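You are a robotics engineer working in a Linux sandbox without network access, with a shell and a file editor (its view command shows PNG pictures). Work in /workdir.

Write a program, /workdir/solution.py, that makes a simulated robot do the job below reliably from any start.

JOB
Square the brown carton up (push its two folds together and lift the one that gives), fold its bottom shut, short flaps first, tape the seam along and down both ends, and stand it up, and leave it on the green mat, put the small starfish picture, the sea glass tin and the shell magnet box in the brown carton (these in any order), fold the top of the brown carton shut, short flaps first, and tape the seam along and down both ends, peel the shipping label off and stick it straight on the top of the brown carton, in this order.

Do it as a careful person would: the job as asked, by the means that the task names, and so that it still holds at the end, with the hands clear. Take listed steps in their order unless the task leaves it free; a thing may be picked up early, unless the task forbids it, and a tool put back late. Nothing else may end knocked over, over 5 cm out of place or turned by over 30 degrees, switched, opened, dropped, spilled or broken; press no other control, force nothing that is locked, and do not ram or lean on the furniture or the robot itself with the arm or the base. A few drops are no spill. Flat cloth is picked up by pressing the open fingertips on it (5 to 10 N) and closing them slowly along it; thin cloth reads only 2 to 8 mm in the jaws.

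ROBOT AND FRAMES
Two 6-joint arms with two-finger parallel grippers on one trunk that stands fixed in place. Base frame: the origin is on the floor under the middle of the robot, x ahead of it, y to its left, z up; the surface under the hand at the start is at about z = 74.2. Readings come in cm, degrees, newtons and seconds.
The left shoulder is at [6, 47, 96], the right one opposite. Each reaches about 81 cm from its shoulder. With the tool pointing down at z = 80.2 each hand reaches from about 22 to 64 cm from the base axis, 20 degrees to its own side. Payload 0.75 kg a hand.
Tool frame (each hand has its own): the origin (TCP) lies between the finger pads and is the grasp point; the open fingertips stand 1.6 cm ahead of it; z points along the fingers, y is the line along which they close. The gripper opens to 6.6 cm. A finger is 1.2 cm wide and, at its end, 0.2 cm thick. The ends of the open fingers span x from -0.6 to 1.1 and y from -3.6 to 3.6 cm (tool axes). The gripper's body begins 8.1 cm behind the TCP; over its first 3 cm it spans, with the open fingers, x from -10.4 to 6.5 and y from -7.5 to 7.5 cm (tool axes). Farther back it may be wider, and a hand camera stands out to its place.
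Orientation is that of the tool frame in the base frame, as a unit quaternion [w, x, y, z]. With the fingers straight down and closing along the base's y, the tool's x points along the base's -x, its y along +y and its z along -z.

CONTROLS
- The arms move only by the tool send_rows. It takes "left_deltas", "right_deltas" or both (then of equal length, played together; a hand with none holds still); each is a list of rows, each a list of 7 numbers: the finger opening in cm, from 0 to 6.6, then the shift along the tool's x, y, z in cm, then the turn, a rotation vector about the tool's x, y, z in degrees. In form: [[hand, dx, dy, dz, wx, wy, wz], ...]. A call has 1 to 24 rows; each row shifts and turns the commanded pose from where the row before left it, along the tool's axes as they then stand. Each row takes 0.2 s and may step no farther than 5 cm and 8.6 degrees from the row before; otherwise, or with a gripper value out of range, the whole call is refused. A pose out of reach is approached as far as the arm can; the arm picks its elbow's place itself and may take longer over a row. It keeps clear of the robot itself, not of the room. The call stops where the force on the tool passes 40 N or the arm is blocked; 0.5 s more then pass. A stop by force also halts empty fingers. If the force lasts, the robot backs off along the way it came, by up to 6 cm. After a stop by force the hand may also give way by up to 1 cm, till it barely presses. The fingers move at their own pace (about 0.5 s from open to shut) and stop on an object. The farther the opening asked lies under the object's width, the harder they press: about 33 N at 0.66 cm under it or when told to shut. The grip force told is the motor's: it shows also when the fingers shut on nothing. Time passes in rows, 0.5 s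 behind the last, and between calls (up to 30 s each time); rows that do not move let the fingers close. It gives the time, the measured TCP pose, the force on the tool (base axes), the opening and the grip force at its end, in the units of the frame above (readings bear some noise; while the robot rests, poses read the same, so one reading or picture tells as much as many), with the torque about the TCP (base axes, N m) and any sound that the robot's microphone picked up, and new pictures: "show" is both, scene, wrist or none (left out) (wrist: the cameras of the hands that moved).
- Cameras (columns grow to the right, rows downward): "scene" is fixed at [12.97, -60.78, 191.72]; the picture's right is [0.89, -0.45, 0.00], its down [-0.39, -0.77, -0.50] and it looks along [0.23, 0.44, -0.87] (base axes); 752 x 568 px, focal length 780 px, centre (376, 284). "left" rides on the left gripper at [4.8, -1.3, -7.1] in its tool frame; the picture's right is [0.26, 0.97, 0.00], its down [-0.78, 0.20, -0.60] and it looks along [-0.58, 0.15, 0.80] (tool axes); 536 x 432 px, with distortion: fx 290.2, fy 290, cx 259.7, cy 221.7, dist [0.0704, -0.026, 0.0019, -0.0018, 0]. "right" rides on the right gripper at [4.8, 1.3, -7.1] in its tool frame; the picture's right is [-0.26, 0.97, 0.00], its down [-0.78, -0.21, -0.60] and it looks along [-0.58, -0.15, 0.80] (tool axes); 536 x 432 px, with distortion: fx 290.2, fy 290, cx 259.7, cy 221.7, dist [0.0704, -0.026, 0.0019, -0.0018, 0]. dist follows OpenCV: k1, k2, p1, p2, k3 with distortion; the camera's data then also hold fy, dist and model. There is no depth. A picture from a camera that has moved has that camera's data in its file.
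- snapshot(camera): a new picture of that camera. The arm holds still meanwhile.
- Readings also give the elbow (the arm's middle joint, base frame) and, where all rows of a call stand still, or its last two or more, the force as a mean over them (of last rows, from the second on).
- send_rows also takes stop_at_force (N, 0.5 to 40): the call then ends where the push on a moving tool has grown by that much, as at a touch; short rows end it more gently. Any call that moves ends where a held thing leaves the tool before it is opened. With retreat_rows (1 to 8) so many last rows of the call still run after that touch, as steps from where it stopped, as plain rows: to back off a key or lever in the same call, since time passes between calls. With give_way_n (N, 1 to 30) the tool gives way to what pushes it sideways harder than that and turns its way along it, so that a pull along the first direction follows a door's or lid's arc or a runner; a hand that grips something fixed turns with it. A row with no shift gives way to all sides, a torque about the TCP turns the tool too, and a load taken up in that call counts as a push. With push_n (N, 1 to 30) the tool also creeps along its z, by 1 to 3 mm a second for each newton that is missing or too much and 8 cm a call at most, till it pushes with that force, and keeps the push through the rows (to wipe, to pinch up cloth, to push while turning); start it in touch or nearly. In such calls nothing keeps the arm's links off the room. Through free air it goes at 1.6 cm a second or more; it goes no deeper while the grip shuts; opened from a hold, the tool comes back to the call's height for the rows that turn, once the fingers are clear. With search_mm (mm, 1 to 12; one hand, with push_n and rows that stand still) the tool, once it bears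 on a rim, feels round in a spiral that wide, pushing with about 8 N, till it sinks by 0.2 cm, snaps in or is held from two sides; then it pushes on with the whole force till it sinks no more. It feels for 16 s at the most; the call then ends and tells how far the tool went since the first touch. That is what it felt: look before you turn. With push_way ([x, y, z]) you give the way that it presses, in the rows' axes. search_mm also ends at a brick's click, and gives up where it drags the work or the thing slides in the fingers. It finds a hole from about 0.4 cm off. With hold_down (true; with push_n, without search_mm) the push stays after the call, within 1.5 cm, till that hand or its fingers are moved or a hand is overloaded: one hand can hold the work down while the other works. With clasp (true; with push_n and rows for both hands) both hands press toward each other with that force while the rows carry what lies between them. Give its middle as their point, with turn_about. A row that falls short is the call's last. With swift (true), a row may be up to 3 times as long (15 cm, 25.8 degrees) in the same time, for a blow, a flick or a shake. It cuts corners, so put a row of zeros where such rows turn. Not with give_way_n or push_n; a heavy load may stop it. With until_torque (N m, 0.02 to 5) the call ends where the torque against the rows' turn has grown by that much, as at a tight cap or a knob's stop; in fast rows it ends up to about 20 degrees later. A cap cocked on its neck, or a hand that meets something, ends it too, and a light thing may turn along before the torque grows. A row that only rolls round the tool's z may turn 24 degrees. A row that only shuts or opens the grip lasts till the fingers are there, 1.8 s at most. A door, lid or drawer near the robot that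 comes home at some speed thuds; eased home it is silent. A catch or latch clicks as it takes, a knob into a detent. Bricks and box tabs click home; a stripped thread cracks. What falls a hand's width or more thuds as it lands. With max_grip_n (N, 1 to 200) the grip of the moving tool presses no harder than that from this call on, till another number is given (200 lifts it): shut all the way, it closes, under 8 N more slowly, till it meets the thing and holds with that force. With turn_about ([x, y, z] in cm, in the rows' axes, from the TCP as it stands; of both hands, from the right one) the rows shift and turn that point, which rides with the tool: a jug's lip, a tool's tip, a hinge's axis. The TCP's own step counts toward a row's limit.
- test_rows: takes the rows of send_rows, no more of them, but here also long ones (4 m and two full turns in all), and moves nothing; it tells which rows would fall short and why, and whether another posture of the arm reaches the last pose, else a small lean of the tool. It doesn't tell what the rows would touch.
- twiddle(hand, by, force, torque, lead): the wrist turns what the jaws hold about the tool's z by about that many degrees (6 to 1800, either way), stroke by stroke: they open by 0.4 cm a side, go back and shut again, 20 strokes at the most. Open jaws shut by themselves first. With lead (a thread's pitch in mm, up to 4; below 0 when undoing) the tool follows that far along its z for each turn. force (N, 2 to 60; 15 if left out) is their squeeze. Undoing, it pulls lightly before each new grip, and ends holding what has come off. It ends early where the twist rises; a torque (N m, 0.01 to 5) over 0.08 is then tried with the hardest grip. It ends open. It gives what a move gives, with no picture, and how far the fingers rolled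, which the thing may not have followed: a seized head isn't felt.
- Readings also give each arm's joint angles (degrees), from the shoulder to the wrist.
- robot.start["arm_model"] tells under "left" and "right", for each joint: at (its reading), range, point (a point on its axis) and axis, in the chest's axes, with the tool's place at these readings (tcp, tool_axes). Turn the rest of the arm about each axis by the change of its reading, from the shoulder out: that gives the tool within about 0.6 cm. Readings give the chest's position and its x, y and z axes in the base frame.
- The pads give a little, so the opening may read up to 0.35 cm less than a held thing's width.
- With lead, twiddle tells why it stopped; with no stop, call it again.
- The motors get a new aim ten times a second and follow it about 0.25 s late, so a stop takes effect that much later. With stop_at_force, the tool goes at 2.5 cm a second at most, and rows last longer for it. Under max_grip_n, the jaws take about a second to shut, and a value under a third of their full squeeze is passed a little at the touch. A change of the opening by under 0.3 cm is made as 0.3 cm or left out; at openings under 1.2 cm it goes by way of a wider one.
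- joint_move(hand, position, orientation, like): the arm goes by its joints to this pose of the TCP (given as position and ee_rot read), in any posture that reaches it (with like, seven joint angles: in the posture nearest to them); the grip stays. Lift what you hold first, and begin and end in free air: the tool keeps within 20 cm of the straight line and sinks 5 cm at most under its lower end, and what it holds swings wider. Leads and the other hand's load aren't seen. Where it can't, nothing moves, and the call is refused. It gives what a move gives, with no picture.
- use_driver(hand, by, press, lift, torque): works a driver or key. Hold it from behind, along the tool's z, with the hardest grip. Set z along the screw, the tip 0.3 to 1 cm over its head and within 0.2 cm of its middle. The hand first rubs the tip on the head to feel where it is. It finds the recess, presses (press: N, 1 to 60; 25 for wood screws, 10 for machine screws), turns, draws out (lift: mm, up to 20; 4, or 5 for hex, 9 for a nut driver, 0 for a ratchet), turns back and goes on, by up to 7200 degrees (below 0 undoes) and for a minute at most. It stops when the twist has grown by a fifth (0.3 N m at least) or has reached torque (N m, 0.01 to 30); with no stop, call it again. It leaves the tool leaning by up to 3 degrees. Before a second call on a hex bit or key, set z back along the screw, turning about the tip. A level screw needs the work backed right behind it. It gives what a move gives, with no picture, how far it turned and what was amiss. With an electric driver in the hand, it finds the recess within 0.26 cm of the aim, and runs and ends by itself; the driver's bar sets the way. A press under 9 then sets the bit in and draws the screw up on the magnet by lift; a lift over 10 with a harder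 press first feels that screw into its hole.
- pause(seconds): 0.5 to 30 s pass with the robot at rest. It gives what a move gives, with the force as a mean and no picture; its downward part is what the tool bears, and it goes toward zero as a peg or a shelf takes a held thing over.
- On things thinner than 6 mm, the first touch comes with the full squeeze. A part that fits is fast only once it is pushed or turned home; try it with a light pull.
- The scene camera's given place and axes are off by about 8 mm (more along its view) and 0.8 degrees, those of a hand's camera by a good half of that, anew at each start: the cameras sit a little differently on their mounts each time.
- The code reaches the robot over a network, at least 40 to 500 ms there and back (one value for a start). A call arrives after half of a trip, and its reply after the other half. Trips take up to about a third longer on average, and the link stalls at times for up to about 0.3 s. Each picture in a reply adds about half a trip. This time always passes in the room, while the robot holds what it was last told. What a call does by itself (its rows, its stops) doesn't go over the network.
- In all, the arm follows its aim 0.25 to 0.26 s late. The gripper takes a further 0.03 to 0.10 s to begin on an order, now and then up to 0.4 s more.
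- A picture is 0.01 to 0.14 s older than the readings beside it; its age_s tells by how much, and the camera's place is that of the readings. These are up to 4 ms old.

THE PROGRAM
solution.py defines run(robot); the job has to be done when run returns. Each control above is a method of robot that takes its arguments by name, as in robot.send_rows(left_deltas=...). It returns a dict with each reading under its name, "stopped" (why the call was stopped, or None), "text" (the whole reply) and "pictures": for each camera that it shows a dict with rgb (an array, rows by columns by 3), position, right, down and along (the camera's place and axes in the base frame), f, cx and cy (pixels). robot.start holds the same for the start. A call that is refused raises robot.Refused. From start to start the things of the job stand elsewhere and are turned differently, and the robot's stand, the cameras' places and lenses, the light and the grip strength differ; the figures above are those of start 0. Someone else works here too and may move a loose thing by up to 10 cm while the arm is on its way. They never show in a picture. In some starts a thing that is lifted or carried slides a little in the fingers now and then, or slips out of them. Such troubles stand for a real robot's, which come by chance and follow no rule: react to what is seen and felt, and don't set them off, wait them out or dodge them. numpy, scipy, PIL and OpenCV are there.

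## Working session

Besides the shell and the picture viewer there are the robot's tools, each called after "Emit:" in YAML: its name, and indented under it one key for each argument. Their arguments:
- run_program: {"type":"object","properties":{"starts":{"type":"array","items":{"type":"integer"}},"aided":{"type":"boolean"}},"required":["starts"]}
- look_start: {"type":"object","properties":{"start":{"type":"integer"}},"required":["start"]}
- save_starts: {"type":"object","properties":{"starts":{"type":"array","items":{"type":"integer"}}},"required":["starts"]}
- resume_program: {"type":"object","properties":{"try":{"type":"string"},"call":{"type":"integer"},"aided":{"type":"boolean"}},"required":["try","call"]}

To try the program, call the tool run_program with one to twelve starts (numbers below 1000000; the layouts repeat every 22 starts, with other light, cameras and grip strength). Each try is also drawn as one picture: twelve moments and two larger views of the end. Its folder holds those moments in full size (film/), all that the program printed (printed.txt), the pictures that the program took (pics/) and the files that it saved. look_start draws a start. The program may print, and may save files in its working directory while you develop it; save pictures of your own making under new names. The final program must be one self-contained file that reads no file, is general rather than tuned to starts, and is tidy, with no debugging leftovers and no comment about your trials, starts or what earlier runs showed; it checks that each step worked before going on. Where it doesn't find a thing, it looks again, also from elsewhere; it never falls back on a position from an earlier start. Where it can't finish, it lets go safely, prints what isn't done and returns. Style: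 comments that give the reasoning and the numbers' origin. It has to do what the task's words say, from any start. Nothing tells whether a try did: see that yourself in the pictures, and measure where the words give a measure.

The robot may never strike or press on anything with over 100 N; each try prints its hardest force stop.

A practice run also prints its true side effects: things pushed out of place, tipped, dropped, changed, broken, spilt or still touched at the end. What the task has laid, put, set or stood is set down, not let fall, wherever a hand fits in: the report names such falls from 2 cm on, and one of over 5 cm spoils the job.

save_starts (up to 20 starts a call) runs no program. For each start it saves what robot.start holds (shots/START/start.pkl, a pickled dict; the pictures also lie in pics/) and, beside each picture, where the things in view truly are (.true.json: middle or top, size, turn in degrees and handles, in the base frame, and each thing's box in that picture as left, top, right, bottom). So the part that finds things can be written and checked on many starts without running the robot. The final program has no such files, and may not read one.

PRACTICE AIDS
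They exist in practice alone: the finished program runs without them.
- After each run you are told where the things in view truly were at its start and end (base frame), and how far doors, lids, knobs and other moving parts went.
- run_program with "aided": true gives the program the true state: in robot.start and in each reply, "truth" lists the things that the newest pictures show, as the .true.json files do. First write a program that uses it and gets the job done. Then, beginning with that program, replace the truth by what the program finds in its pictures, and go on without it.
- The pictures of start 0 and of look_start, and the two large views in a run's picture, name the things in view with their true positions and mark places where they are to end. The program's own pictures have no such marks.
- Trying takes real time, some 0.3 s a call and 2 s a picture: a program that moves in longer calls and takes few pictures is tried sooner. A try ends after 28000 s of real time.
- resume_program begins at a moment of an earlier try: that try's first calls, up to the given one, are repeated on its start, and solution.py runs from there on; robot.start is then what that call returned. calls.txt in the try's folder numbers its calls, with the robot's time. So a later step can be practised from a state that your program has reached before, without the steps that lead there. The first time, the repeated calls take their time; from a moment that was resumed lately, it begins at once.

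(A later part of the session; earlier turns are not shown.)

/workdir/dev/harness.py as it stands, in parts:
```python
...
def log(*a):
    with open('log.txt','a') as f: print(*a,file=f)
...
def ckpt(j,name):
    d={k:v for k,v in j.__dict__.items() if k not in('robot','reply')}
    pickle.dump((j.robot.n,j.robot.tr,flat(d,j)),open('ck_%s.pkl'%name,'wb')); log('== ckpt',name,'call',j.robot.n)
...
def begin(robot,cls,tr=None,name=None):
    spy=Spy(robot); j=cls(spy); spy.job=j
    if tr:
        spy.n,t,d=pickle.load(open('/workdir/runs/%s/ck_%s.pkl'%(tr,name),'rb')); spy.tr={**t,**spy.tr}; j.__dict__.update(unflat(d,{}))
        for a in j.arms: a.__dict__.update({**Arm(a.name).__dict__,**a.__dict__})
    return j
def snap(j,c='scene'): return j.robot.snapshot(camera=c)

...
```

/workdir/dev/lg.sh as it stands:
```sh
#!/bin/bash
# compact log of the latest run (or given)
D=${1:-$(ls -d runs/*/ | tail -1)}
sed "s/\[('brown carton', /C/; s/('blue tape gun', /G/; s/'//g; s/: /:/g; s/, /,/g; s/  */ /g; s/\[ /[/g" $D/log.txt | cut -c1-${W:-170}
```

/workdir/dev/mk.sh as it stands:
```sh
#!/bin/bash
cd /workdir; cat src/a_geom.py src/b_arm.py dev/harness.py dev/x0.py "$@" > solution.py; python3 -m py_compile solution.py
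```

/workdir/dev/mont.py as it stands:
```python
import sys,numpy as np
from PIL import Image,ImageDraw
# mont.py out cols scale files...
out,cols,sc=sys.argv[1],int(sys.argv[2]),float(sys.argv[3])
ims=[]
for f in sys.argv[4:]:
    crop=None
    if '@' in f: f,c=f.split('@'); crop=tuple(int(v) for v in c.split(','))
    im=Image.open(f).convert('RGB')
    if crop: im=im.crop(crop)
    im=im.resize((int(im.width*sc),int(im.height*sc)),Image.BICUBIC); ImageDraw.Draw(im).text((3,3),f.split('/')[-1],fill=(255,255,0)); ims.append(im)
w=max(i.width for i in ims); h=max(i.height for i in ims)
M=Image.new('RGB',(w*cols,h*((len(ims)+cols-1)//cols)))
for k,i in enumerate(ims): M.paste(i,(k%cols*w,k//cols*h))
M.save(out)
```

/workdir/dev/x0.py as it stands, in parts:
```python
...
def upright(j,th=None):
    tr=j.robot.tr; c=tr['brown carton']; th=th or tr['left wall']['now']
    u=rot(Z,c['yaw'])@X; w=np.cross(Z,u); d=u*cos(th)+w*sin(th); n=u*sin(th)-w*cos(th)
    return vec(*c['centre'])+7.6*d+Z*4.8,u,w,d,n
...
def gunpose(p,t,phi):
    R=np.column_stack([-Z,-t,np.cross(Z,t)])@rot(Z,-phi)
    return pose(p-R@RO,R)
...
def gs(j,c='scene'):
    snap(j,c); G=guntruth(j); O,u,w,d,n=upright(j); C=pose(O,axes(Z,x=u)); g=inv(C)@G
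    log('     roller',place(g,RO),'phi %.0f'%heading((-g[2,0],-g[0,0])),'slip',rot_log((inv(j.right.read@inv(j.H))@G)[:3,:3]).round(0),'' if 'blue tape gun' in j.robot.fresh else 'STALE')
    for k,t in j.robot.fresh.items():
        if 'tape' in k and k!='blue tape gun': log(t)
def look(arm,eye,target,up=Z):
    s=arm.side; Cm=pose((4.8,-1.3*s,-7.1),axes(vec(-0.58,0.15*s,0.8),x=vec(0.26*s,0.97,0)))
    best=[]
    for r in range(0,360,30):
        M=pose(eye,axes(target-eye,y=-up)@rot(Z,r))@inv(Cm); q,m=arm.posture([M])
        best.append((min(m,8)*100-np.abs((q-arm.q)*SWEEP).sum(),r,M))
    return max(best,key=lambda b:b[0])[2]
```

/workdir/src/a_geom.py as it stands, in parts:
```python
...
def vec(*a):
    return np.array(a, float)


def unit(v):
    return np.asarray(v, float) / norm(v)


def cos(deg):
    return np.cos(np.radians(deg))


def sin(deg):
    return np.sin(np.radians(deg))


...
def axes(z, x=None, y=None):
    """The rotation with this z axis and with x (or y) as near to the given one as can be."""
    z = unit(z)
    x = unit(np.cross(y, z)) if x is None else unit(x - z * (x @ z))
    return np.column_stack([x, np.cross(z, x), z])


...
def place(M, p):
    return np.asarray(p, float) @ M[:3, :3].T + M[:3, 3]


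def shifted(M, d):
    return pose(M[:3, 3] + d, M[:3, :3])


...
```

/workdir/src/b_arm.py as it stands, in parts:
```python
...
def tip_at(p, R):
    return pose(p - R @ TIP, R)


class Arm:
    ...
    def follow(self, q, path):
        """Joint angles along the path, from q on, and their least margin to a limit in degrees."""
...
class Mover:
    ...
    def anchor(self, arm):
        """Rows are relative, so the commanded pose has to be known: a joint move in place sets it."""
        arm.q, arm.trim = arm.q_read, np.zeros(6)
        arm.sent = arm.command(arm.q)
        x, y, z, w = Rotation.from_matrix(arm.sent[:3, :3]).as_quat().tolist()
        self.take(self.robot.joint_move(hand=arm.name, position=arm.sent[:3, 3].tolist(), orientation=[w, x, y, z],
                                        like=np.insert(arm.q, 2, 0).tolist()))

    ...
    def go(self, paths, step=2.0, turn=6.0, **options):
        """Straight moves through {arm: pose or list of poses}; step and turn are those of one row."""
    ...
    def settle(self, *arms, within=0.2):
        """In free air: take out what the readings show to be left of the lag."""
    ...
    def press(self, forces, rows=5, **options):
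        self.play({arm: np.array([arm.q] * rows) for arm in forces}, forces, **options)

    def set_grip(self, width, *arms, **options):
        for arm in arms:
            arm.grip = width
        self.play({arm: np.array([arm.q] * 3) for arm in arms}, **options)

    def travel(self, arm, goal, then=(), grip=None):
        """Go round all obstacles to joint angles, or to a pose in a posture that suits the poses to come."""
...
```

Emit:
resume_program:
  try: "035_start7"
  call: 132
  aided: true

```text
start 7: the program ran to its end; ended at 318 s after 30 calls; force stops 0; side effects: order gun is still touched; picture: runs/036_start7/film.png
truly, at the start (base frame, cm): brown carton middle [47.6, -3.5, 74.4], turned -98.0 degrees; green mat top [47.8, -6.5, 74.2], turned -90.0 degrees; small starfish picture middle [34.0, 24.7, 75.6], turned -88.0 degrees; brown carton inside top [43.4, -2.9, 82.0], turned -98.0 degrees; sea glass tin middle [33.1, 36.7, 75.8], turned 51.0 degrees; shell magnet box middle [43.6, 24.9, 75.6], turned -105.0 degrees; shipping label middle [67.3, 18.4, 81.5], turned -74.0 degrees; brown carton left bottom flap middle [39.9, 1.1, 75.0], turned to 0.0 degrees (shut 90.0, open 0.0); brown carton back bottom flap middle [37.0, -17.1, 75.3], turned to 0.0 degrees (shut 90.0, open 0.0); brown carton front bottom flap middle [39.0, -2.3, 74.4], turned to 0.0 degrees (shut 90.0, open 0.0); brown carton right bottom flap middle [36.9, -20.7, 74.6], turned to -0.0 degrees (shut 90.0, open 0.0); brown carton left wall middle [48.1, 0.0, 75.0], turned to 2.0 degrees (shut 90.0, open 0.0); brown carton back wall middle [45.5, -18.3, 75.3], turned to 178.0 degrees (shut 90.0, open 0.0); brown carton right wall middle [45.0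, -21.8, 74.6], turned to 2.0 degrees (shut 90.0, open 0.0); brown carton left top flap middle [56.2, -1.1, 75.0], turned to 0.0 degrees (shut 90.0, open 0.0); label feeder middle [69.8, 19.1, 77.7], turned -74.0 degrees
truly, at the end (base frame, cm): brown carton middle [38.2, -16.0, 86.6], turned -42.0 degrees; green mat top [47.8, -6.5, 74.2], turned -90.0 degrees; small starfish picture middle [34.0, 24.7, 75.6], turned -88.0 degrees; brown carton inside top [43.3, -10.3, 90.8], turned -42.0 degrees; shell magnet box middle [43.6, 24.9, 75.6], turned -105.0 degrees; shipping label middle [67.3, 18.4, 81.5], turned -74.0 degrees; blue tape gun middle [28.2, 3.5, 99.4], turned -42.0 degrees; brown carton left wall middle [35.0, -2.8, 86.6], turned to 89.9 degrees (shut 90.0, open 0.0); brown carton left bottom flap middle [37.8, -5.3, 91.0], turned to 90.0 degrees (shut 90.0, open 0.0); brown carton back wall middle [48.5, -4.6, 86.6], turned to 90.1 degrees (shut 90.0, open 0.0); brown carton back bottom flap middle [45.9, -7.4, 91.4], turned to 90.3 degrees (shut 90.0, open 0.0); brown carton left top flap middle [35.0, -2.8, 78.4], turned to 0.0 degrees (shut 90.0, open 0.0); brown carton front bottom flap middle [40.7, -13.1, 91.4], turned to 90.3 degrees (shut 90.0, open 0.0); brown carton back top flap middle [48.4, -4.6, 78.0], turned to 0.8 degrees (shut 90.0, open 0.0); brown carton right bottom flap middle [48.8, -15.2, 91.0], turned to 90.0 degrees (shut 90.0, open 0.0); brown carton front top flap middle [38.2, -15.9, 78.0], turned to 1.3 degrees (shut 90.0, open 0.0)
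truly, parts that move: brown carton left bottom flap turns from 90 (shut) to 0 (open) degrees: 0 at the start, 0 to 90 on the way, 90 at the end; brown carton back bottom flap turns from 90 (shut) to 0 (open) degrees: 0 at the start, 0 to 90.3 on the way, 90.3 at the end; brown carton front bottom flap turns from 90 (shut) to 0 (open) degrees: 0 at the start, 0 to 90.3 on the way, 90.3 at the end; brown carton right bottom flap turns from 90 (shut) to 0 (open) degrees: -0 at the start, -0 to 90 on the way, 90 at the end; brown carton left wall turns from 90 (shut) to 0 (open) degrees: 2 at the start, 2 to 89.9 on the way, 89.9 at the end; brown carton back wall turns from 90 (shut) to 0 (open) degrees: 178 at the start, 90.1 to 178 on the way, 90.1 at the end; brown carton right wall turns from 90 (shut) to 0 (open) degrees: 2 at the start, 2 to 89.9 on the way, 89.9 at the end; brown carton left top flap turns from 90 (shut) to 0 (open) degrees: 0 at the start, 0 to 0 on the way, 0 at the end
```

```bash
cd /workdir && W=300 dev/lg.sh; P=runs/036_start7/pics; python3 dev/mont.py tmp/m.png 4 0.8 $(ls $P/*left.png | tail -8)
```

```text
133 l[39.4 14.3 95.2] e[0.2 -0. 0. ] F[0 1 2] g6.6
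 bb:90 fb:90 ft:3 lb:90 lw:90 rb:90 C[36.1,-14.4,86.6],-44.0,90)]
134 !! heard:rip,rip
134 r[35.8 -3.9 111.5] e[-0.1 0. 0.4] F[0 -4 5] g2.2
 bb:90 fb:90 ft:2 lb:90 lw:90 rb:90 C[36.0,-14.2,86.7],-44.0,90)]
 bb:90 fb:90 lb:90 lw:90 rb:90 C[36.0,-14.2,86.7],-44.0,90)]
 roller [-7.21 0.4 1.28] phi -13 slip [-0. 1. -1.] 
136 !! heard:rip
136 r[32.1 -0.3 110.2] e[-0.2 0.1 -0.9] F[-1 -3 -5] g2.2
 bb:90 fb:90 lb:90 lw:90 rb:90 C[36.4,-14.5,86.6],-44.0,90)]
 roller [-13.08 -0.3 0.18] phi -13 slip [-0. 2. -1.] 
== ckpt edge call 137
138 r[26.5 5.2 108.3] e[0. 0. -0.3] F[-1 -3 -4] g2.2
 roller [-14.89 0.55 -0.16] phi -33 slip [-1. 4. -1.] 
141 r[22.6 8.8 101.5] e[0. -0. -0.2] F[1 -3 -4] g2.2
142 r[22. 9.6 100.4] e[0. 0. -0.2] F[0 -3 -4] g2.2
 roller [-14.87 0.83 -3.76] phi -58 slip [-1. 5. -1.] 
145 r[21.5 10. 95.1] e[0.1 0.1 -0.1] F[1 -3 -2] g2.2
 roller [-14.58 0.85 -8.04] phi -62 slip [-1. 5. -1.] 
== ckpt down call 147
148 r[23.5 8.1 97.7] e[0. 0.1 -1. ] F[-1 3 -7] g2.2
 roller [-14.77 0.63 -8.46] phi -49 slip [-1. 4. -1.] 
151 r[25.3 6.4 99.5] e[0. 0.1 -1.1] F[0 4 -7] g2.2
 roller [-15.11 0.43 -8.49] phi -38 slip [-1. 3. -2.] 
154 r[27.2 4.6 101.1] e[-0.1 0.2 -1. ] F[-1 5 -6] g2.2
 bb:90 fb:90 lb:90 lw:90 rb:90 C[36.6,-14.7,86.6],-43.0,90)]
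 bb:90 fb:90 lb:90 lw:90 rb:90 C[36.7,-14.7,86.6],-43.0,90)]
 roller [-15.4 0.31 -8.07] phi -28 slip [-0. 3. -1.] 
157 !! heard:snap
157 r[29.4 2.4 102.2] e[-0.1 0.2 -0.9] F[0 4 -6] g2.2
 bb:90 fb:90 lb:90 lw:90 rb:90 C[38.1,-16.0,86.6],-42.0,90)]
 roller [-17.05 0.48 -7.74] phi -19 slip [-0. 2. -1.] 
160 r[26.8 4.8 102.8] e[-0. -0. -0.3] F[0 -3 -4] g2.2
 bb:90 fb:90 lb:90 lw:90 rb:90 C[38.2,-16.0,86.6],-42.0,90)]
 roller [-20.82 0.46 -7.13] phi -18 slip [-0. 2. -1.] 
```

View /workdir/tmp/m.png

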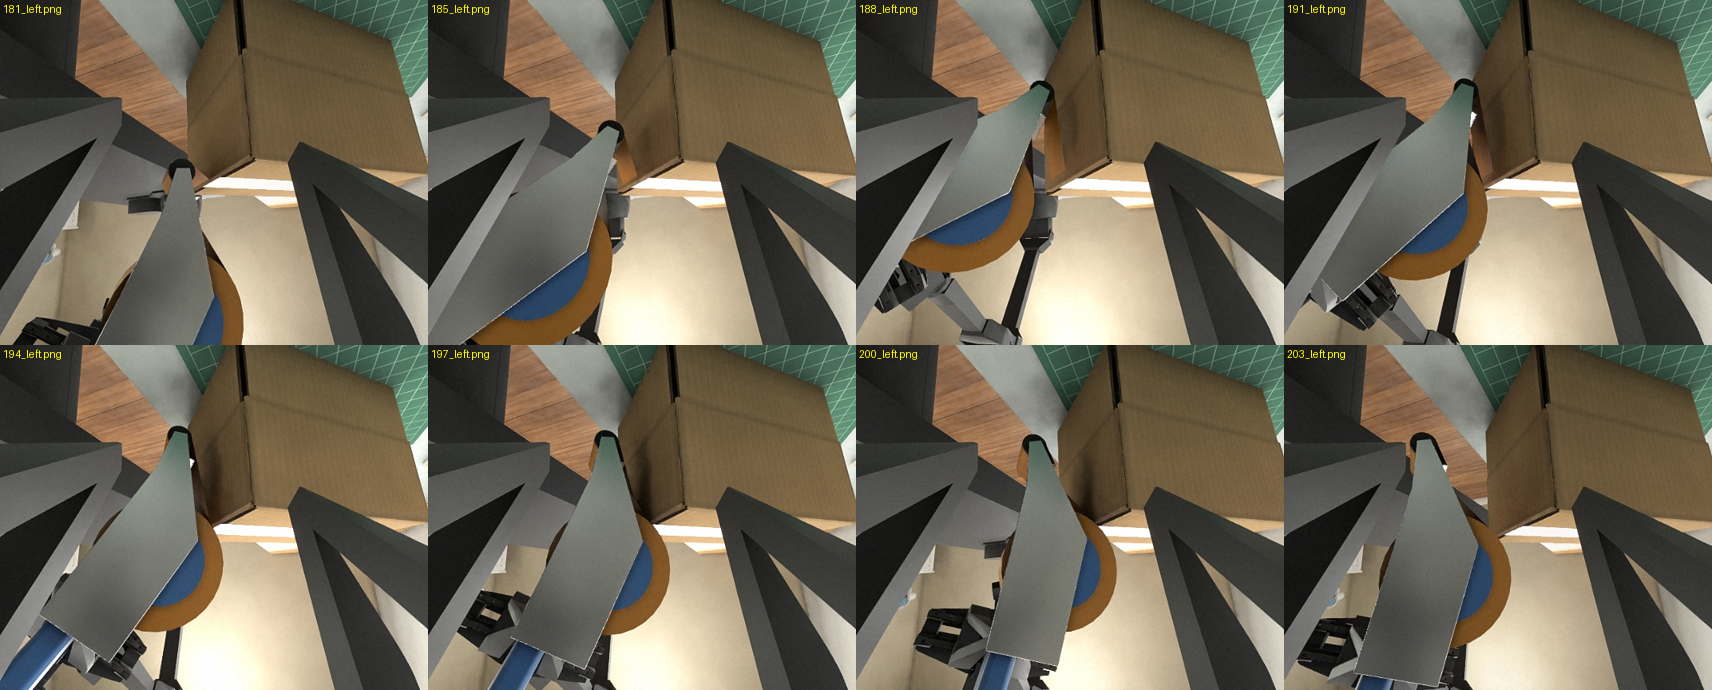

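```bash
cd /workdir && tail -1 runs/036_start7/calls.txt; cat > dev/x4.py <<'EOF'
def run(robot):
    j=begin(robot,Job); L,R=j.arms
    R.grip=0
    for a in j.arms: j.anchor(a)
    j.go({R:shifted(R.aim,vec(-2,-3,12))}); j.go({R:shifted(R.aim,vec(5,-25,0))}); snap(j)
    O,u,w,d,n=upright(j,90)
    j.go({L:look(L,O+w*8+Z*2-u*25,O-u*11-Z*3)},3,show='wrist')
    j.go({L:look(L,O+w*14+Z*1-u*17,O-u*11-Z*3)},3,show='wrist')
EOF
dev/mk.sh dev/x4.py
```

```text
162 318.0 s snapshot
```

Emit:
resume_program:
  try: "036_start7"
  call: 162
  aided: true

```text
start 7: the program ran to its end; ended at 332 s after 7 calls; force stops 0; side effects: order carton left is still touched; order gun is still touched; picture: runs/037_start7/film.png
truly, at the start (base frame, cm): brown carton middle [47.6, -3.5, 74.4], turned -98.0 degrees; green mat top [47.8, -6.5, 74.2], turned -90.0 degrees; small starfish picture middle [34.0, 24.7, 75.6], turned -88.0 degrees; brown carton inside top [43.4, -2.9, 82.0], turned -98.0 degrees; sea glass tin middle [33.1, 36.7, 75.8], turned 51.0 degrees; shell magnet box middle [43.6, 24.9, 75.6], turned -105.0 degrees; shipping label middle [67.3, 18.4, 81.5], turned -74.0 degrees; brown carton left bottom flap middle [39.9, 1.1, 75.0], turned to 0.0 degrees (shut 90.0, open 0.0); brown carton back bottom flap middle [37.0, -17.1, 75.3], turned to 0.0 degrees (shut 90.0, open 0.0); brown carton front bottom flap middle [39.0, -2.3, 74.4], turned to 0.0 degrees (shut 90.0, open 0.0); brown carton right bottom flap middle [36.9, -20.7, 74.6], turned to -0.0 degrees (shut 90.0, open 0.0); brown carton left wall middle [48.1, 0.0, 75.0], turned to 2.0 degrees (shut 90.0, open 0.0); brown carton back wall middle [45.5, -18.3, 75.3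], turned to 178.0 degrees (shut 90.0, open 0.0); brown carton right wall middle [45.0, -21.8, 74.6], turned to 2.0 degrees (shut 90.0, open 0.0); brown carton left top flap middle [56.2, -1.1, 75.0], turned to 0.0 degrees (shut 90.0, open 0.0); label feeder middle [69.8, 19.1, 77.7], turned -74.0 degrees
truly, at the end (base frame, cm): brown carton middle [38.7, -16.9, 86.6], turned -44.0 degrees; brown carton inside top [44.0, -11.4, 90.8], turned -44.0 degrees; shipping label middle [67.3, 18.4, 81.5], turned -74.0 degrees; blue tape gun middle [31.5, -24.8, 109.5], turned -55.0 degrees; brown carton left wall middle [36.0, -3.6, 86.6], turned to 89.9 degrees (shut 90.0, open 0.0); brown carton left bottom flap middle [38.7, -6.3, 91.0], turned to 90.0 degrees (shut 90.0, open 0.0); brown carton left top flap middle [36.0, -3.6, 78.4], turned to 0.0 degrees (shut 90.0, open 0.0); brown carton back wall middle [49.4, -5.9, 86.6], turned to 90.1 degrees (shut 90.0, open 0.0); brown carton back bottom flap middle [46.7, -8.6, 91.4], turned to 90.3 degrees (shut 90.0, open 0.0); brown carton front bottom flap middle [41.3, -14.2, 91.4], turned to 90.3 degrees (shut 90.0, open 0.0); brown carton front top flap middle [38.7, -16.9, 78.0], turned to 1.3 degrees (shut 90.0, open 0.0); brown carton right bottom flap middle [49.3, -16.5, 91.0], turned to 90.0 degrees (shut 90.0, open 0.0); brown carton right wall middle [52.1, -19.2, 86.6], turned to 89.9 degrees (shut 90.0, open 0.0); brown carton right top flap middle [52.1, -19.2, 78.4], turned to -0.0 degrees (shut 90.0, open 0.0); label feeder middle [69.8, 19.1, 77.7], turned -74.0 degrees
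truly, parts that move: brown carton left bottom flap turns from 90 (shut) to 0 (open) degrees: 0 at the start, 0 to 90 on the way, 90 at the end; brown carton back bottom flap turns from 90 (shut) to 0 (open) degrees: 0 at the start, 0 to 90.3 on the way, 90.3 at the end; brown carton front bottom flap turns from 90 (shut) to 0 (open) degrees: 0 at the start, 0 to 90.3 on the way, 90.3 at the end; brown carton right bottom flap turns from 90 (shut) to 0 (open) degrees: -0 at the start, -0 to 90 on the way, 90 at the end; brown carton left wall turns from 90 (shut) to 0 (open) degrees: 2 at the start, 2 to 89.9 on the way, 89.9 at the end; brown carton back wall turns from 90 (shut) to 0 (open) degrees: 178 at the start, 90.1 to 178 on the way, 90.1 at the end; brown carton right wall turns from 90 (shut) to 0 (open) degrees: 2 at the start, 2 to 89.9 on the way, 89.9 at the end; brown carton left top flap turns from 90 (shut) to 0 (open) degrees: 0 at the start, 0 to 0 on the way, 0 at the end
```

```bash
cd /workdir && W=300 dev/lg.sh; P=runs/037_start7/pics; python3 dev/mont.py tmp/m.png 3 1 $(ls $P/*left.png | tail -2) $(ls $P/*scene.png | tail -1)@100,50,640,480
```

```text
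 bb:90 fb:90 lb:90 lw:90 rb:90 C[38.2,-16.0,86.6],-42.0,90)]
3 r[24.8 2.3 112.6] e[-0. 0.4 -2.1] F[1 1 -6] g2.2
4 r[29.9 -22.8 113.4] e[0.1 0.3 -1.4] F[1 3 -3] g2.2
6 l[32.4 4.6 90.1] e[-0.1 0.1 -0.5] F[0 1 2] g6.6
7 l[37.4 3.6 89.4] e[-0.2 0.2 -0.6] F[-1 1 1] g6.6
 bb:90 fb:90 lb:90 lw:90 rb:90 C[38.7,-16.9,86.6],-44.0,90)]
```

View /workdir/tmp/m.png

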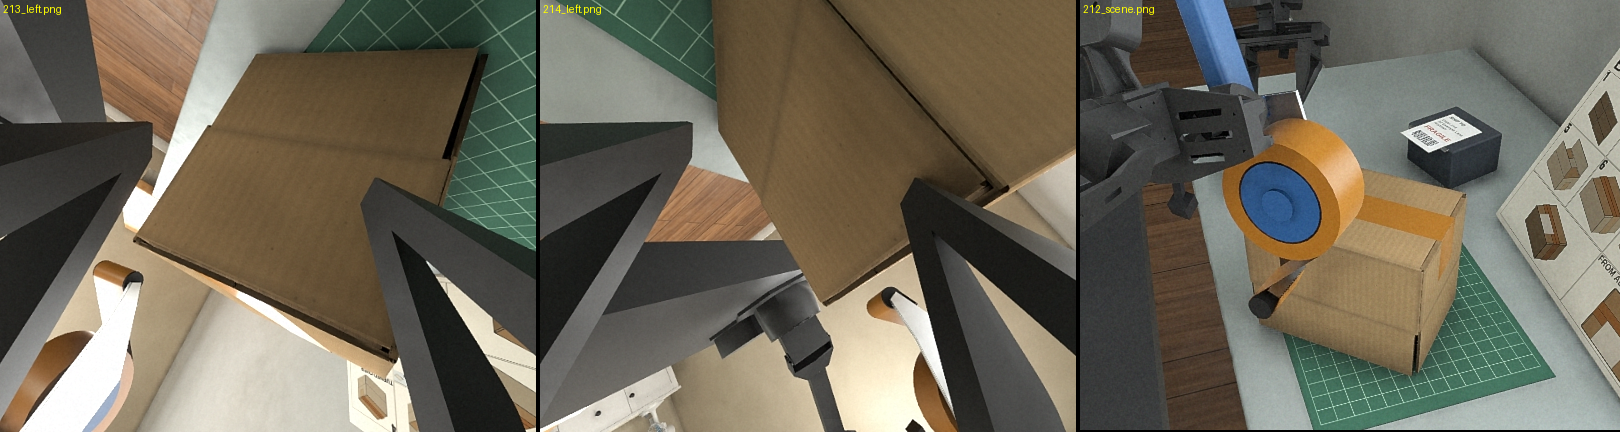

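```bash
cd /workdir; cat > dev/x4.py <<'EOF'
def run(robot):
    j=begin(robot,Job,'035_start7','free'); L,R=j.arms
    O,u,w=j.O,j.u,j.w
    O2,u,w,d,n=upright(j); O=O2*vec(1,1,0)+O*Z
    Rh=axes(-Z*cos(45)+unit(u-w)*sin(45),x=-Z)
    j.go({L:shifted(L.aim,w*5+Z*3)})
    j.travel(L,tip_at(O+w*5.5+Z*4,Rh),grip=0); j.settle(L)
    j.go({L:tip_at(O+w*5.5+Z*0.5,Rh)},0.7); j.press({L:-Z*14})
    G=lambda a,c,phi: gunpose(O+u*a+Z*c,-u,phi)@j.H
    def g(): gs(j)
    R.trim*=0
    j.go({R:G(-5,1.4,-15)},0.5,4,push={R:-Z*6}); gs(j)
    j.go({R:G(-10,1.4,-30)},0.5,4); gs(j); ckpt(j,'edge')
    j.go({R:G(-12.8,0.8,-45)},0.4,4,push={R:-Z*3}); g()
    j.go({R:G(-12.4,-1,-60)},0.4,4,push={R:u*4}); g()
    j.go({R:G(-12.4,-6,-60)},0.4,4); g(); ckpt(j,'down')
    for phi in (-50,-43,-36,-29,-22):
        j.go({R:G(-12.4,-6,phi)},0.4,3); g()
    j.go({R:G(-17,-3,-22)},0.5,3,push={R:Z*0}); g()
    j.go({R:shifted(R.aim,Z*12),L:shifted(L.aim,Z*8+w*5)},push={L:Z*0}); ckpt(j,'cut')
    j.go({R:shifted(R.aim,vec(5,-28,0))}); snap(j)
    j.travel(L,look(L,O+w*8+Z*6-u*27,O-u*11-Z*3),grip=6.6); snap(j,'left')
EOF
dev/mk.sh dev/x4.py
```

```text
(no output)
```

Emit:
resume_program:
  try: "035_start7"
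  call: 132
  aided: true

```text
start 7: the program crashed; ended at 331 s after 32 calls; force stops 0; side effects: order gun is still touched; picture: runs/038_start7/film.png
truly, at the start (base frame, cm): brown carton middle [47.6, -3.5, 74.4], turned -98.0 degrees; green mat top [47.8, -6.5, 74.2], turned -90.0 degrees; small starfish picture middle [34.0, 24.7, 75.6], turned -88.0 degrees; brown carton inside top [43.4, -2.9, 82.0], turned -98.0 degrees; sea glass tin middle [33.1, 36.7, 75.8], turned 51.0 degrees; shell magnet box middle [43.6, 24.9, 75.6], turned -105.0 degrees; shipping label middle [67.3, 18.4, 81.5], turned -74.0 degrees; brown carton left bottom flap middle [39.9, 1.1, 75.0], turned to 0.0 degrees (shut 90.0, open 0.0); brown carton back bottom flap middle [37.0, -17.1, 75.3], turned to 0.0 degrees (shut 90.0, open 0.0); brown carton front bottom flap middle [39.0, -2.3, 74.4], turned to 0.0 degrees (shut 90.0, open 0.0); brown carton right bottom flap middle [36.9, -20.7, 74.6], turned to -0.0 degrees (shut 90.0, open 0.0); brown carton left wall middle [48.1, 0.0, 75.0], turned to 2.0 degrees (shut 90.0, open 0.0); brown carton back wall middle [45.5, -18.3, 75.3], turned to 178.0 degrees (shut 90.0, open 0.0); brown carton right wall middle [45.0, -21.8, 74.6], turned to 2.0 degrees (shut 90.0, open 0.0); brown carton left top flap middle [56.2, -1.1, 75.0], turned to 0.0 degrees (shut 90.0, open 0.0); label feeder middle [69.8, 19.1, 77.7], turned -74.0 degrees
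truly, at the end (base frame, cm): brown carton middle [36.9, -13.9, 86.6], turned -43.0 degrees; small starfish picture middle [34.0, 24.7, 75.6], turned -88.0 degrees; brown carton inside top [42.1, -8.2, 90.8], turned -43.0 degrees; sea glass tin middle [33.1, 36.7, 75.8], turned 51.0 degrees; shipping label middle [67.3, 18.4, 81.5], turned -74.0 degrees; blue tape gun middle [32.6, -22.7, 114.8], turned -46.0 degrees; brown carton back bottom flap middle [44.7, -5.4, 91.4], turned to 90.3 degrees (shut 90.0, open 0.0); brown carton back wall middle [47.3, -2.6, 86.6], turned to 90.1 degrees (shut 90.0, open 0.0); brown carton left bottom flap middle [36.7, -3.3, 91.0], turned to 90.0 degrees (shut 90.0, open 0.0); brown carton right bottom flap middle [47.5, -13.2, 91.0], turned to 90.0 degrees (shut 90.0, open 0.0); brown carton front bottom flap middle [39.5, -11.1, 91.4], turned to 90.2 degrees (shut 90.0, open 0.0); brown carton left wall middle [33.9, -0.7, 86.6], turned to 89.9 degrees (shut 90.0, open 0.0); brown carton right wall middle [50.4, -15.8, 86.6], turned to 89.9 degrees (shut 90.0, open 0.0); brown carton back top flap middle [47.2, -2.7, 78.0], turned to 1.8 degrees (shut 90.0, open 0.0); brown carton left top flap middle [33.9, -0.7, 78.4], turned to 0.0 degrees (shut 90.0, open 0.0); brown carton right top flap middle [50.4, -15.8, 78.4], turned to -0.0 degrees (shut 90.0, open 0.0)
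truly, parts that move: brown carton left bottom flap turns from 90 (shut) to 0 (open) degrees: 0 at the start, 0 to 90 on the way, 90 at the end; brown carton back bottom flap turns from 90 (shut) to 0 (open) degrees: 0 at the start, 0 to 90.3 on the way, 90.3 at the end; brown carton front bottom flap turns from 90 (shut) to 0 (open) degrees: 0 at the start, 0 to 90.3 on the way, 90.2 at the end; brown carton right bottom flap turns from 90 (shut) to 0 (open) degrees: -0 at the start, -0 to 90 on the way, 90 at the end; brown carton left wall turns from 90 (shut) to 0 (open) degrees: 2 at the start, 2 to 89.9 on the way, 89.9 at the end; brown carton back wall turns from 90 (shut) to 0 (open) degrees: 178 at the start, 90.1 to 178 on the way, 90.1 at the end; brown carton right wall turns from 90 (shut) to 0 (open) degrees: 2 at the start, 2 to 89.9 on the way, 89.9 at the end; brown carton left top flap turns from 90 (shut) to 0 (open) degrees: 0 at the start, 0 to 0 on the way, 0 at the end
Traceback (most recent call last):
  File "solution.py", line 530, in run
    j.go({R:shifted(R.aim,vec(5,-28,0))}); snap(j)
    ~~~~^^^^^^^^^^^^^^^^^^^^^^^^^^^^^^^^^
  File "solution.py", line 327, in go
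    self.play(tracks, **options)
    ~~~~~~~~~^^^^^^^^^^^^^^^^^^^
  File "solution.py", line 317, in play
    raise Trouble("a pose was out of reach")
<run_path>.Trouble: a pose was out of reach
```

```bash
cd /workdir && W=300 dev/lg.sh | grep -v "bb:90"; P=runs/038_start7/pics; python3 dev/mont.py tmp/m.png 3 1 $(ls $P/*left.png | tail -1) $(ls $P/*scene.png | tail -1)@100,50,640,480 $(ls $P/*scene.png | tail -8 | head -1)@100,50,640,480
```

```text
133 l[46.3 5.6 105.6] e[-0. 0. -0.6] F[0 1 -1] g6.6
138 l[45.3 -4.1 94.2] e[0.1 -0.1 1. ] F[0 -1 1] g0.0
139 l[45.3 -4. 93.4] e[0.1 0. 0.2] F[2 -3 14] g0.0
140 !! heard:rip,rip
140 r[36. -4.1 111.4] e[0.1 -0.2 0.4] F[0 -3 8] g2.2
 roller [-6.16 0.16 1.3 ] phi -16 slip [-0. 1. -1.] 
142 !! heard:rip,rip,rip
142 r[28.8 2.9 108.1] e[-0.2 0.1 -1.6] F[-1 -2 -3] g2.2
 roller [-13.05 -0.61 -0.91] phi -27 slip [-0. 2. -1.] 
== ckpt edge call 143
144 r[23.9 7.6 105.6] e[-0. 0. -1.2] F[0 -3 -4] g2.2
 roller [-15.33 0.06 -1.32] phi -43 slip [-1. 3. -1.] 
146 r[22.5 9.4 100.9] e[0.7 -0.2 -0.6] F[1 -4 -4] g2.2
 roller [-13.59 0.5 -2.65] phi -60 slip [-1. 3. -1.] 
148 r[22.4 9.3 95.8] e[0.6 -0.3 -0.7] F[0 1 -3] g2.2
 roller [-13.59 0.35 -7.95] phi -60 slip [-1. 3. -2.] 
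== ckpt down call 149
150 r[24. 7.9 97.4] e[0.6 -0.2 -1.5] F[0 4 -7] g2.2
 roller [-13.37 0.14 -8.25] phi -51 slip [-1. 3. -1.] 
152 r[25.3 6.7 98.7] e[0.7 -0.2 -1.6] F[1 4 -6] g2.2
 roller [-13.46 0.03 -8.25] phi -44 slip [-0. 2. -1.] 
154 r[26.3 5.6 100.2] e[0.3 0. -1.3] F[0 5 -5] g2.2
 roller [-14.09 -0.03 -7.93] phi -36 slip [-0. 2. -2.] 
156 r[27.1 4.5 101.8] e[-0.3 0.3 -0.7] F[-4 8 -3] g2.2
 roller [-14.73 -0.33 -7.35] phi -29 slip [-0. 1. -1.] 
158 r[28.5 3.2 102.9] e[-0.5 0.5 -0.2] F[-4 8 0] g2.2
 roller [-15.72 -0.31 -6.84] phi -21 slip [0. -0. -2.] 
160 r[25.6 6. 105.4] e[-0. 0.1 -0.7] F[0 -3 -4] g2.2
 roller [-19.99 -0.31 -4.14] phi -20 slip [-0. 0. -2.] 
162 !! heard:snap
162 l[48.9 -0.2 100.7] e[0.2 0.2 -0.5] F[-2 1 -3] g0.0 r[25.6 6.5 116.6] e[-0.1 0.6 -1.6] F[0 1 -6] g2.2
== ckpt cut call 162
163 !! right hand out of reach,approached as far as the arm can:row 15 (row 15:the arm cant take that pose from this posture; short by 0.4 cm and 0.0 degrees)
163 r[30.9 -21.2 117.5] e[0.3 0.8 -0.6] F[2 2 -2] g2.2
```

View /workdir/tmp/m.png

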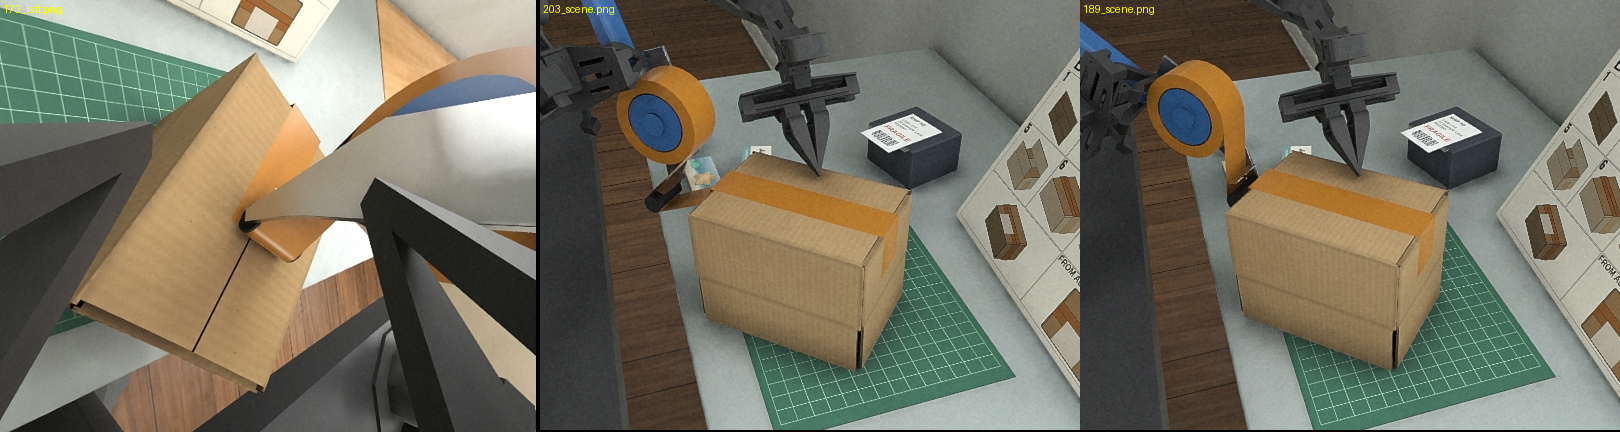

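```bash
cd /workdir && dev/lg.sh | grep "bb:90" | cut -c1-90 | uniq | awk '{print $NF}' | uniq | tr '\n' ' '; python3 - <<'EOF'
s=open('src/b_arm.py').read()
s=s.replace("""    def set_grip(""","""    def feel(self, arm, way, reach, force=3.0, step=0.4):
        \"\"\"Step along a way till something pushes back; leaves the aim at the touch.  Returns how far it went.\"\"\"
        first, least = arm.aim, np.inf
        for k in range(1, int(reach / step) + 1):
            self.go({arm: shifted(first, way * step * k)}, step / 2)
            against = -arm.force @ way  # the joints' friction is in this too, so only its growth counts
            lag = (place(arm.aim, arm.point) - place(arm.read, arm.point)) @ way
            if against < least:
                least, free_lag = against, lag
            if against > least + force and lag > free_lag + 0.15:
                gone = step * k - (lag - free_lag)
                arm.q = arm.follow(arm.q, [shifted(first, way * gone)])[0][0]
                arm.push = arm.push + way * force
                return gone
        return None

    def set_grip(""")
open('src/b_arm.py','w').write(s)
EOF
cat > dev/x4.py <<'EOF'
def run(robot):
    j=begin(robot,Job,'038_start7','edge'); L,R=j.arms
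    O,u,w=j.O,j.u,j.w
    O2,u,w,d,n=upright(j); O=O2*vec(1,1,0)+O*Z
    G=lambda a,c,phi: gunpose(O+u*a+Z*c,-u,phi)@j.H
    def g(): gs(j)
    j.go({R:G(-13.8,-0.5,-65)},0.4,4,push={R:Z*0}); g()
    a=-13.8+j.feel(R,u,4); log('wall',a); g()
    j.go({R:G(a,-6,-65)},0.4,4,push={R:u*5}); g(); ckpt(j,'down')
    for phi in (-50,-43,-36,-29,-22):
        j.go({R:G(a,-6,phi)},0.4,3); g()
    j.go({R:G(a-3,-6,-22)},0.5,3,push={R:Z*0}); g()
    j.go({R:G(a-6,-6,-22)},0.5,3); g()
    j.go({R:G(a-9,-5,-22)},0.5,3); g()
    j.go({R:G(a-12,-4,-22)},0.5,3); g()
    j.go({R:shifted(R.aim,Z*12),L:shifted(L.aim,Z*8+w*5)},push={L:Z*0}); ckpt(j,'cut')
    j.go({R:shifted(R.aim,vec(10,-18,0))}); snap(j)
    j.travel(L,look(L,O+w*8+Z*6-u*27,O-u*11-Z*3),grip=6.6); snap(j,'left')
EOF
dev/mk.sh dev/x4.py
```

```text
C[36.1,-14.4,86.6],-44.0,90)] C[36.2,-14.3,86.6],-44.0,90)] C[36.6,-14.6,86.6],-43.0,90)] C[36.9,-13.9,86.6],-43.0,90)] 
```

Emit:
resume_program:
  try: "038_start7"
  call: 143
  aided: true

```text
start 7: the program ran to its end; ended at 352 s after 39 calls; force stops 0; side effects: order gun is still touched; picture: runs/039_start7/film.png
truly, at the start (base frame, cm): brown carton middle [47.6, -3.5, 74.4], turned -98.0 degrees; green mat top [47.8, -6.5, 74.2], turned -90.0 degrees; small starfish picture middle [34.0, 24.7, 75.6], turned -88.0 degrees; brown carton inside top [43.4, -2.9, 82.0], turned -98.0 degrees; sea glass tin middle [33.1, 36.7, 75.8], turned 51.0 degrees; shell magnet box middle [43.6, 24.9, 75.6], turned -105.0 degrees; shipping label middle [67.3, 18.4, 81.5], turned -74.0 degrees; brown carton left bottom flap middle [39.9, 1.1, 75.0], turned to 0.0 degrees (shut 90.0, open 0.0); brown carton back bottom flap middle [37.0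, -17.1, 75.3], turned to 0.0 degrees (shut 90.0, open 0.0); brown carton front bottom flap middle [39.0, -2.3, 74.4], turned to 0.0 degrees (shut 90.0, open 0.0); brown carton right bottom flap middle [36.9, -20.7, 74.6], turned to -0.0 degrees (shut 90.0, open 0.0); brown carton left wall middle [48.1, 0.0, 75.0], turned to 2.0 degrees (shut 90.0, open 0.0); brown carton back wall middle [45.5, -18.3, 75.3], turned to 178.0 degrees (shut 90.0, open 0.0); brown carton right wall middle [45.0, -21.8, 74.6], turned to 2.0 degrees (shut 90.0, open 0.0); brown carton left top flap middle [56.2, -1.1, 75.0], turned to 0.0 degrees (shut 90.0, open 0.0); label feeder middle [69.8, 19.1, 77.7], turned -74.0 degrees
truly, at the end (base frame, cm): brown carton middle [38.1, -15.0, 86.6], turned -41.0 degrees; small starfish picture middle [34.0, 24.7, 75.6], turned -88.0 degrees; brown carton inside top [43.1, -9.2, 90.8], turned -41.0 degrees; sea glass tin middle [33.1, 36.7, 75.8], turned 51.0 degrees; shell magnet box middle [43.6, 24.9, 75.6], turned -105.0 degrees; shipping label middle [67.3, 18.4, 81.5], turned -74.0 degrees; blue tape gun middle [33.4, -9.2, 113.0], turned -47.0 degrees; brown carton left wall middle [34.7, -1.9, 86.6], turned to 89.9 degrees (shut 90.0, open 0.0); brown carton left bottom flap middle [37.5, -4.4, 91.0], turned to 90.0 degrees (shut 90.0, open 0.0); brown carton left top flap middle [34.7, -1.9, 78.4], turned to 0.0 degrees (shut 90.0, open 0.0); brown carton back bottom flap middle [45.6, -6.3, 91.4], turned to 90.3 degrees (shut 90.0, open 0.0); brown carton back wall middle [48.1, -3.4, 86.6], turned to 90.1 degrees (shut 90.0, open 0.0); brown carton front bottom flap middle [40.6, -12.1, 91.4], turned to 90.2 degrees (shut 90.0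, open 0.0); brown carton back top flap middle [48.1, -3.4, 78.0], turned to 1.7 degrees (shut 90.0, open 0.0); brown carton front top flap middle [38.1, -15.0, 78.0], turned to 0.6 degrees (shut 90.0, open 0.0); brown carton right bottom flap middle [48.7, -14.0, 91.0], turned to 90.0 degrees (shut 90.0, open 0.0)
truly, parts that move: brown carton left bottom flap turns from 90 (shut) to 0 (open) degrees: 0 at the start, 0 to 90 on the way, 90 at the end; brown carton back bottom flap turns from 90 (shut) to 0 (open) degrees: 0 at the start, 0 to 90.3 on the way, 90.3 at the end; brown carton front bottom flap turns from 90 (shut) to 0 (open) degrees: 0 at the start, 0 to 90.3 on the way, 90.2 at the end; brown carton right bottom flap turns from 90 (shut) to 0 (open) degrees: -0 at the start, -0 to 90 on the way, 90 at the end; brown carton left wall turns from 90 (shut) to 0 (open) degrees: 2 at the start, 2 to 89.9 on the way, 89.9 at the end; brown carton back wall turns from 90 (shut) to 0 (open) degrees: 178 at the start, 90.1 to 178 on the way, 90.1 at the end; brown carton right wall turns from 90 (shut) to 0 (open) degrees: 2 at the start, 2 to 89.9 on the way, 89.9 at the end; brown carton left top flap turns from 90 (shut) to 0 (open) degrees: 0 at the start, 0 to 0 on the way, 0 at the end
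```

```bash
cd /workdir && W=300 dev/lg.sh | sed 's/bb:90.*C/C/' | uniq; P=runs/039_start7/pics; python3 dev/mont.py tmp/m.png 3 1 $(ls $P/*left.png | tail -1) $(ls $P/*scene.png | tail -3 | head -1)@100,50,640,480 $(ls $P/*scene.png | tail -6 | head -1)@100,50,640,480
```

```text
144 r[23.9 7.7 103.4] e[-0. -0. -1.1] F[1 -3 -3] g2.2
 C[36.2,-14.3,86.6],-44.0,90)]
145 r[20.2 11.3 100.2] e[-0.1 0. -0.5] F[-1 -4 -4] g2.2
 roller [-16.02 0.5 -2.6 ] phi -63 slip [-1. 4. -2.] 
147 r[20.5 11.1 99.8] e[-0.1 0.1 -0.9] F[0 3 -6] g2.2
148 r[20.8 10.9 99.5] e[-0.1 0.1 -1.2] F[0 4 -5] g2.2
149 r[21.2 10.6 99.3] e[0. 0.2 -1.4] F[-1 5 -6] g2.2
150 r[21.4 10.4 99.2] e[-0. 0.2 -1.5] F[0 5 -7] g2.2
151 r[21.7 10.1 99.3] e[-0.1 0.1 -1.4] F[0 5 -7] g2.2
152 r[22. 9.8 99.4] e[-0.1 0.1 -1.3] F[0 4 -5] g2.2
153 r[22.3 9.5 99.3] e[-0. 0.1 -1.4] F[-1 4 -6] g2.2
154 r[22.5 9.3 99.3] e[-0.1 0.2 -1.4] F[-1 4 -6] g2.2
155 r[22.4 9.1 99.5] e[-0.4 0.3 -1.2] F[-1 6 -5] g2.2
156 r[22.4 9. 99.6] e[-0.8 0.5 -1.1] F[-3 6 -6] g2.2
wall -10.68920345651467
 roller [-12.89 0.59 -3.4 ] phi -62 slip [-1. 3. -2.] 
158 !! heard:rip
158 r[22.5 9.1 94.8] e[0. -0. -0.4] F[-3 4 -1] g2.2
 C[36.3,-14.4,86.6],-44.0,90)]
 roller [-12.71 0.46 -7.98] phi -63 slip [-0. 3. -2.] 
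== ckpt down call 159
160 r[24.9 7. 97.7] e[0.2 -0.1 -1.2] F[-3 7 -5] g2.2
 C[36.3,-14.5,86.6],-43.0,90)]
 roller [-12.89 0.5 -8.53] phi -48 slip [-0. 2. -3.] 
162 r[25.8 6. 99.3] e[-0.2 0.2 -1. ] F[-4 7 -5] g2.2
 roller [-13.15 0.35 -8.12] phi -42 slip [-0. 1. -2.] 
164 r[27. 4.8 100.7] e[-0.4 0.3 -0.7] F[-3 7 -3] g2.2
 C[36.7,-15.0,86.6],-42.0,90)]
 roller [-13.8 0.23 -7.56] phi -36 slip [0. -0. -2.] 
166 r[28.2 3.6 102. ] e[-0.5 0.4 -0.4] F[-4 8 -2] g2.2
 C[37.3,-15.4,86.6],-41.0,90)]
 roller [-14.48 0.4 -7.16] phi -29 slip [0. -0. -2.] 
168 r[29.7 2.2 103.2] e[-0.6 0.5 0.1] F[-5 8 -1] g2.2
 C[37.8,-15.8,86.6],-41.0,90)]
 roller [-15.5 0.63 -6.64] phi -21 slip [0. -0. -2.] 
170 r[28.2 3.7 102.5] e[0. 0. -0.6] F[-2 -3 -4] g2.2
 roller [-17.88 0.43 -7.24] phi -20 slip [-0. 0. -2.] 
172 !! heard:snap
172 r[26. 5.8 102.6] e[-0. -0. -0.5] F[0 -3 -3] g2.2
 roller [-21.26 0.48 -7.04] phi -20 slip [-0. 0. -2.] 
174 r[23.8 7.8 103.5] e[-0. -0.1 -0.6] F[0 -4 -3] g2.2
 roller [-24.2 0.79 -6.14] phi -20 slip [-0. 0. -2.] 
176 r[21.7 10. 104.6] e[0. 0. -0.5] F[0 -3 -4] g2.2
 roller [-27.22 1.26 -4.94] phi -20 slip [-0. 1. -3.] 
178 l[48.9 -0.2 100.6] e[0.2 0.2 -0.6] F[-1 1 -3] g0.0 r[21.6 10.3 115.7] e[-0.1 0.3 -1.4] F[0 1 -5] g2.2
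 C[38.1,-15.0,86.6],-41.0,90)]
== ckpt cut call 178
179 r[31.9 -7.7 116.2] e[0.2 0.4 -1. ] F[1 4 -4] g2.2
```

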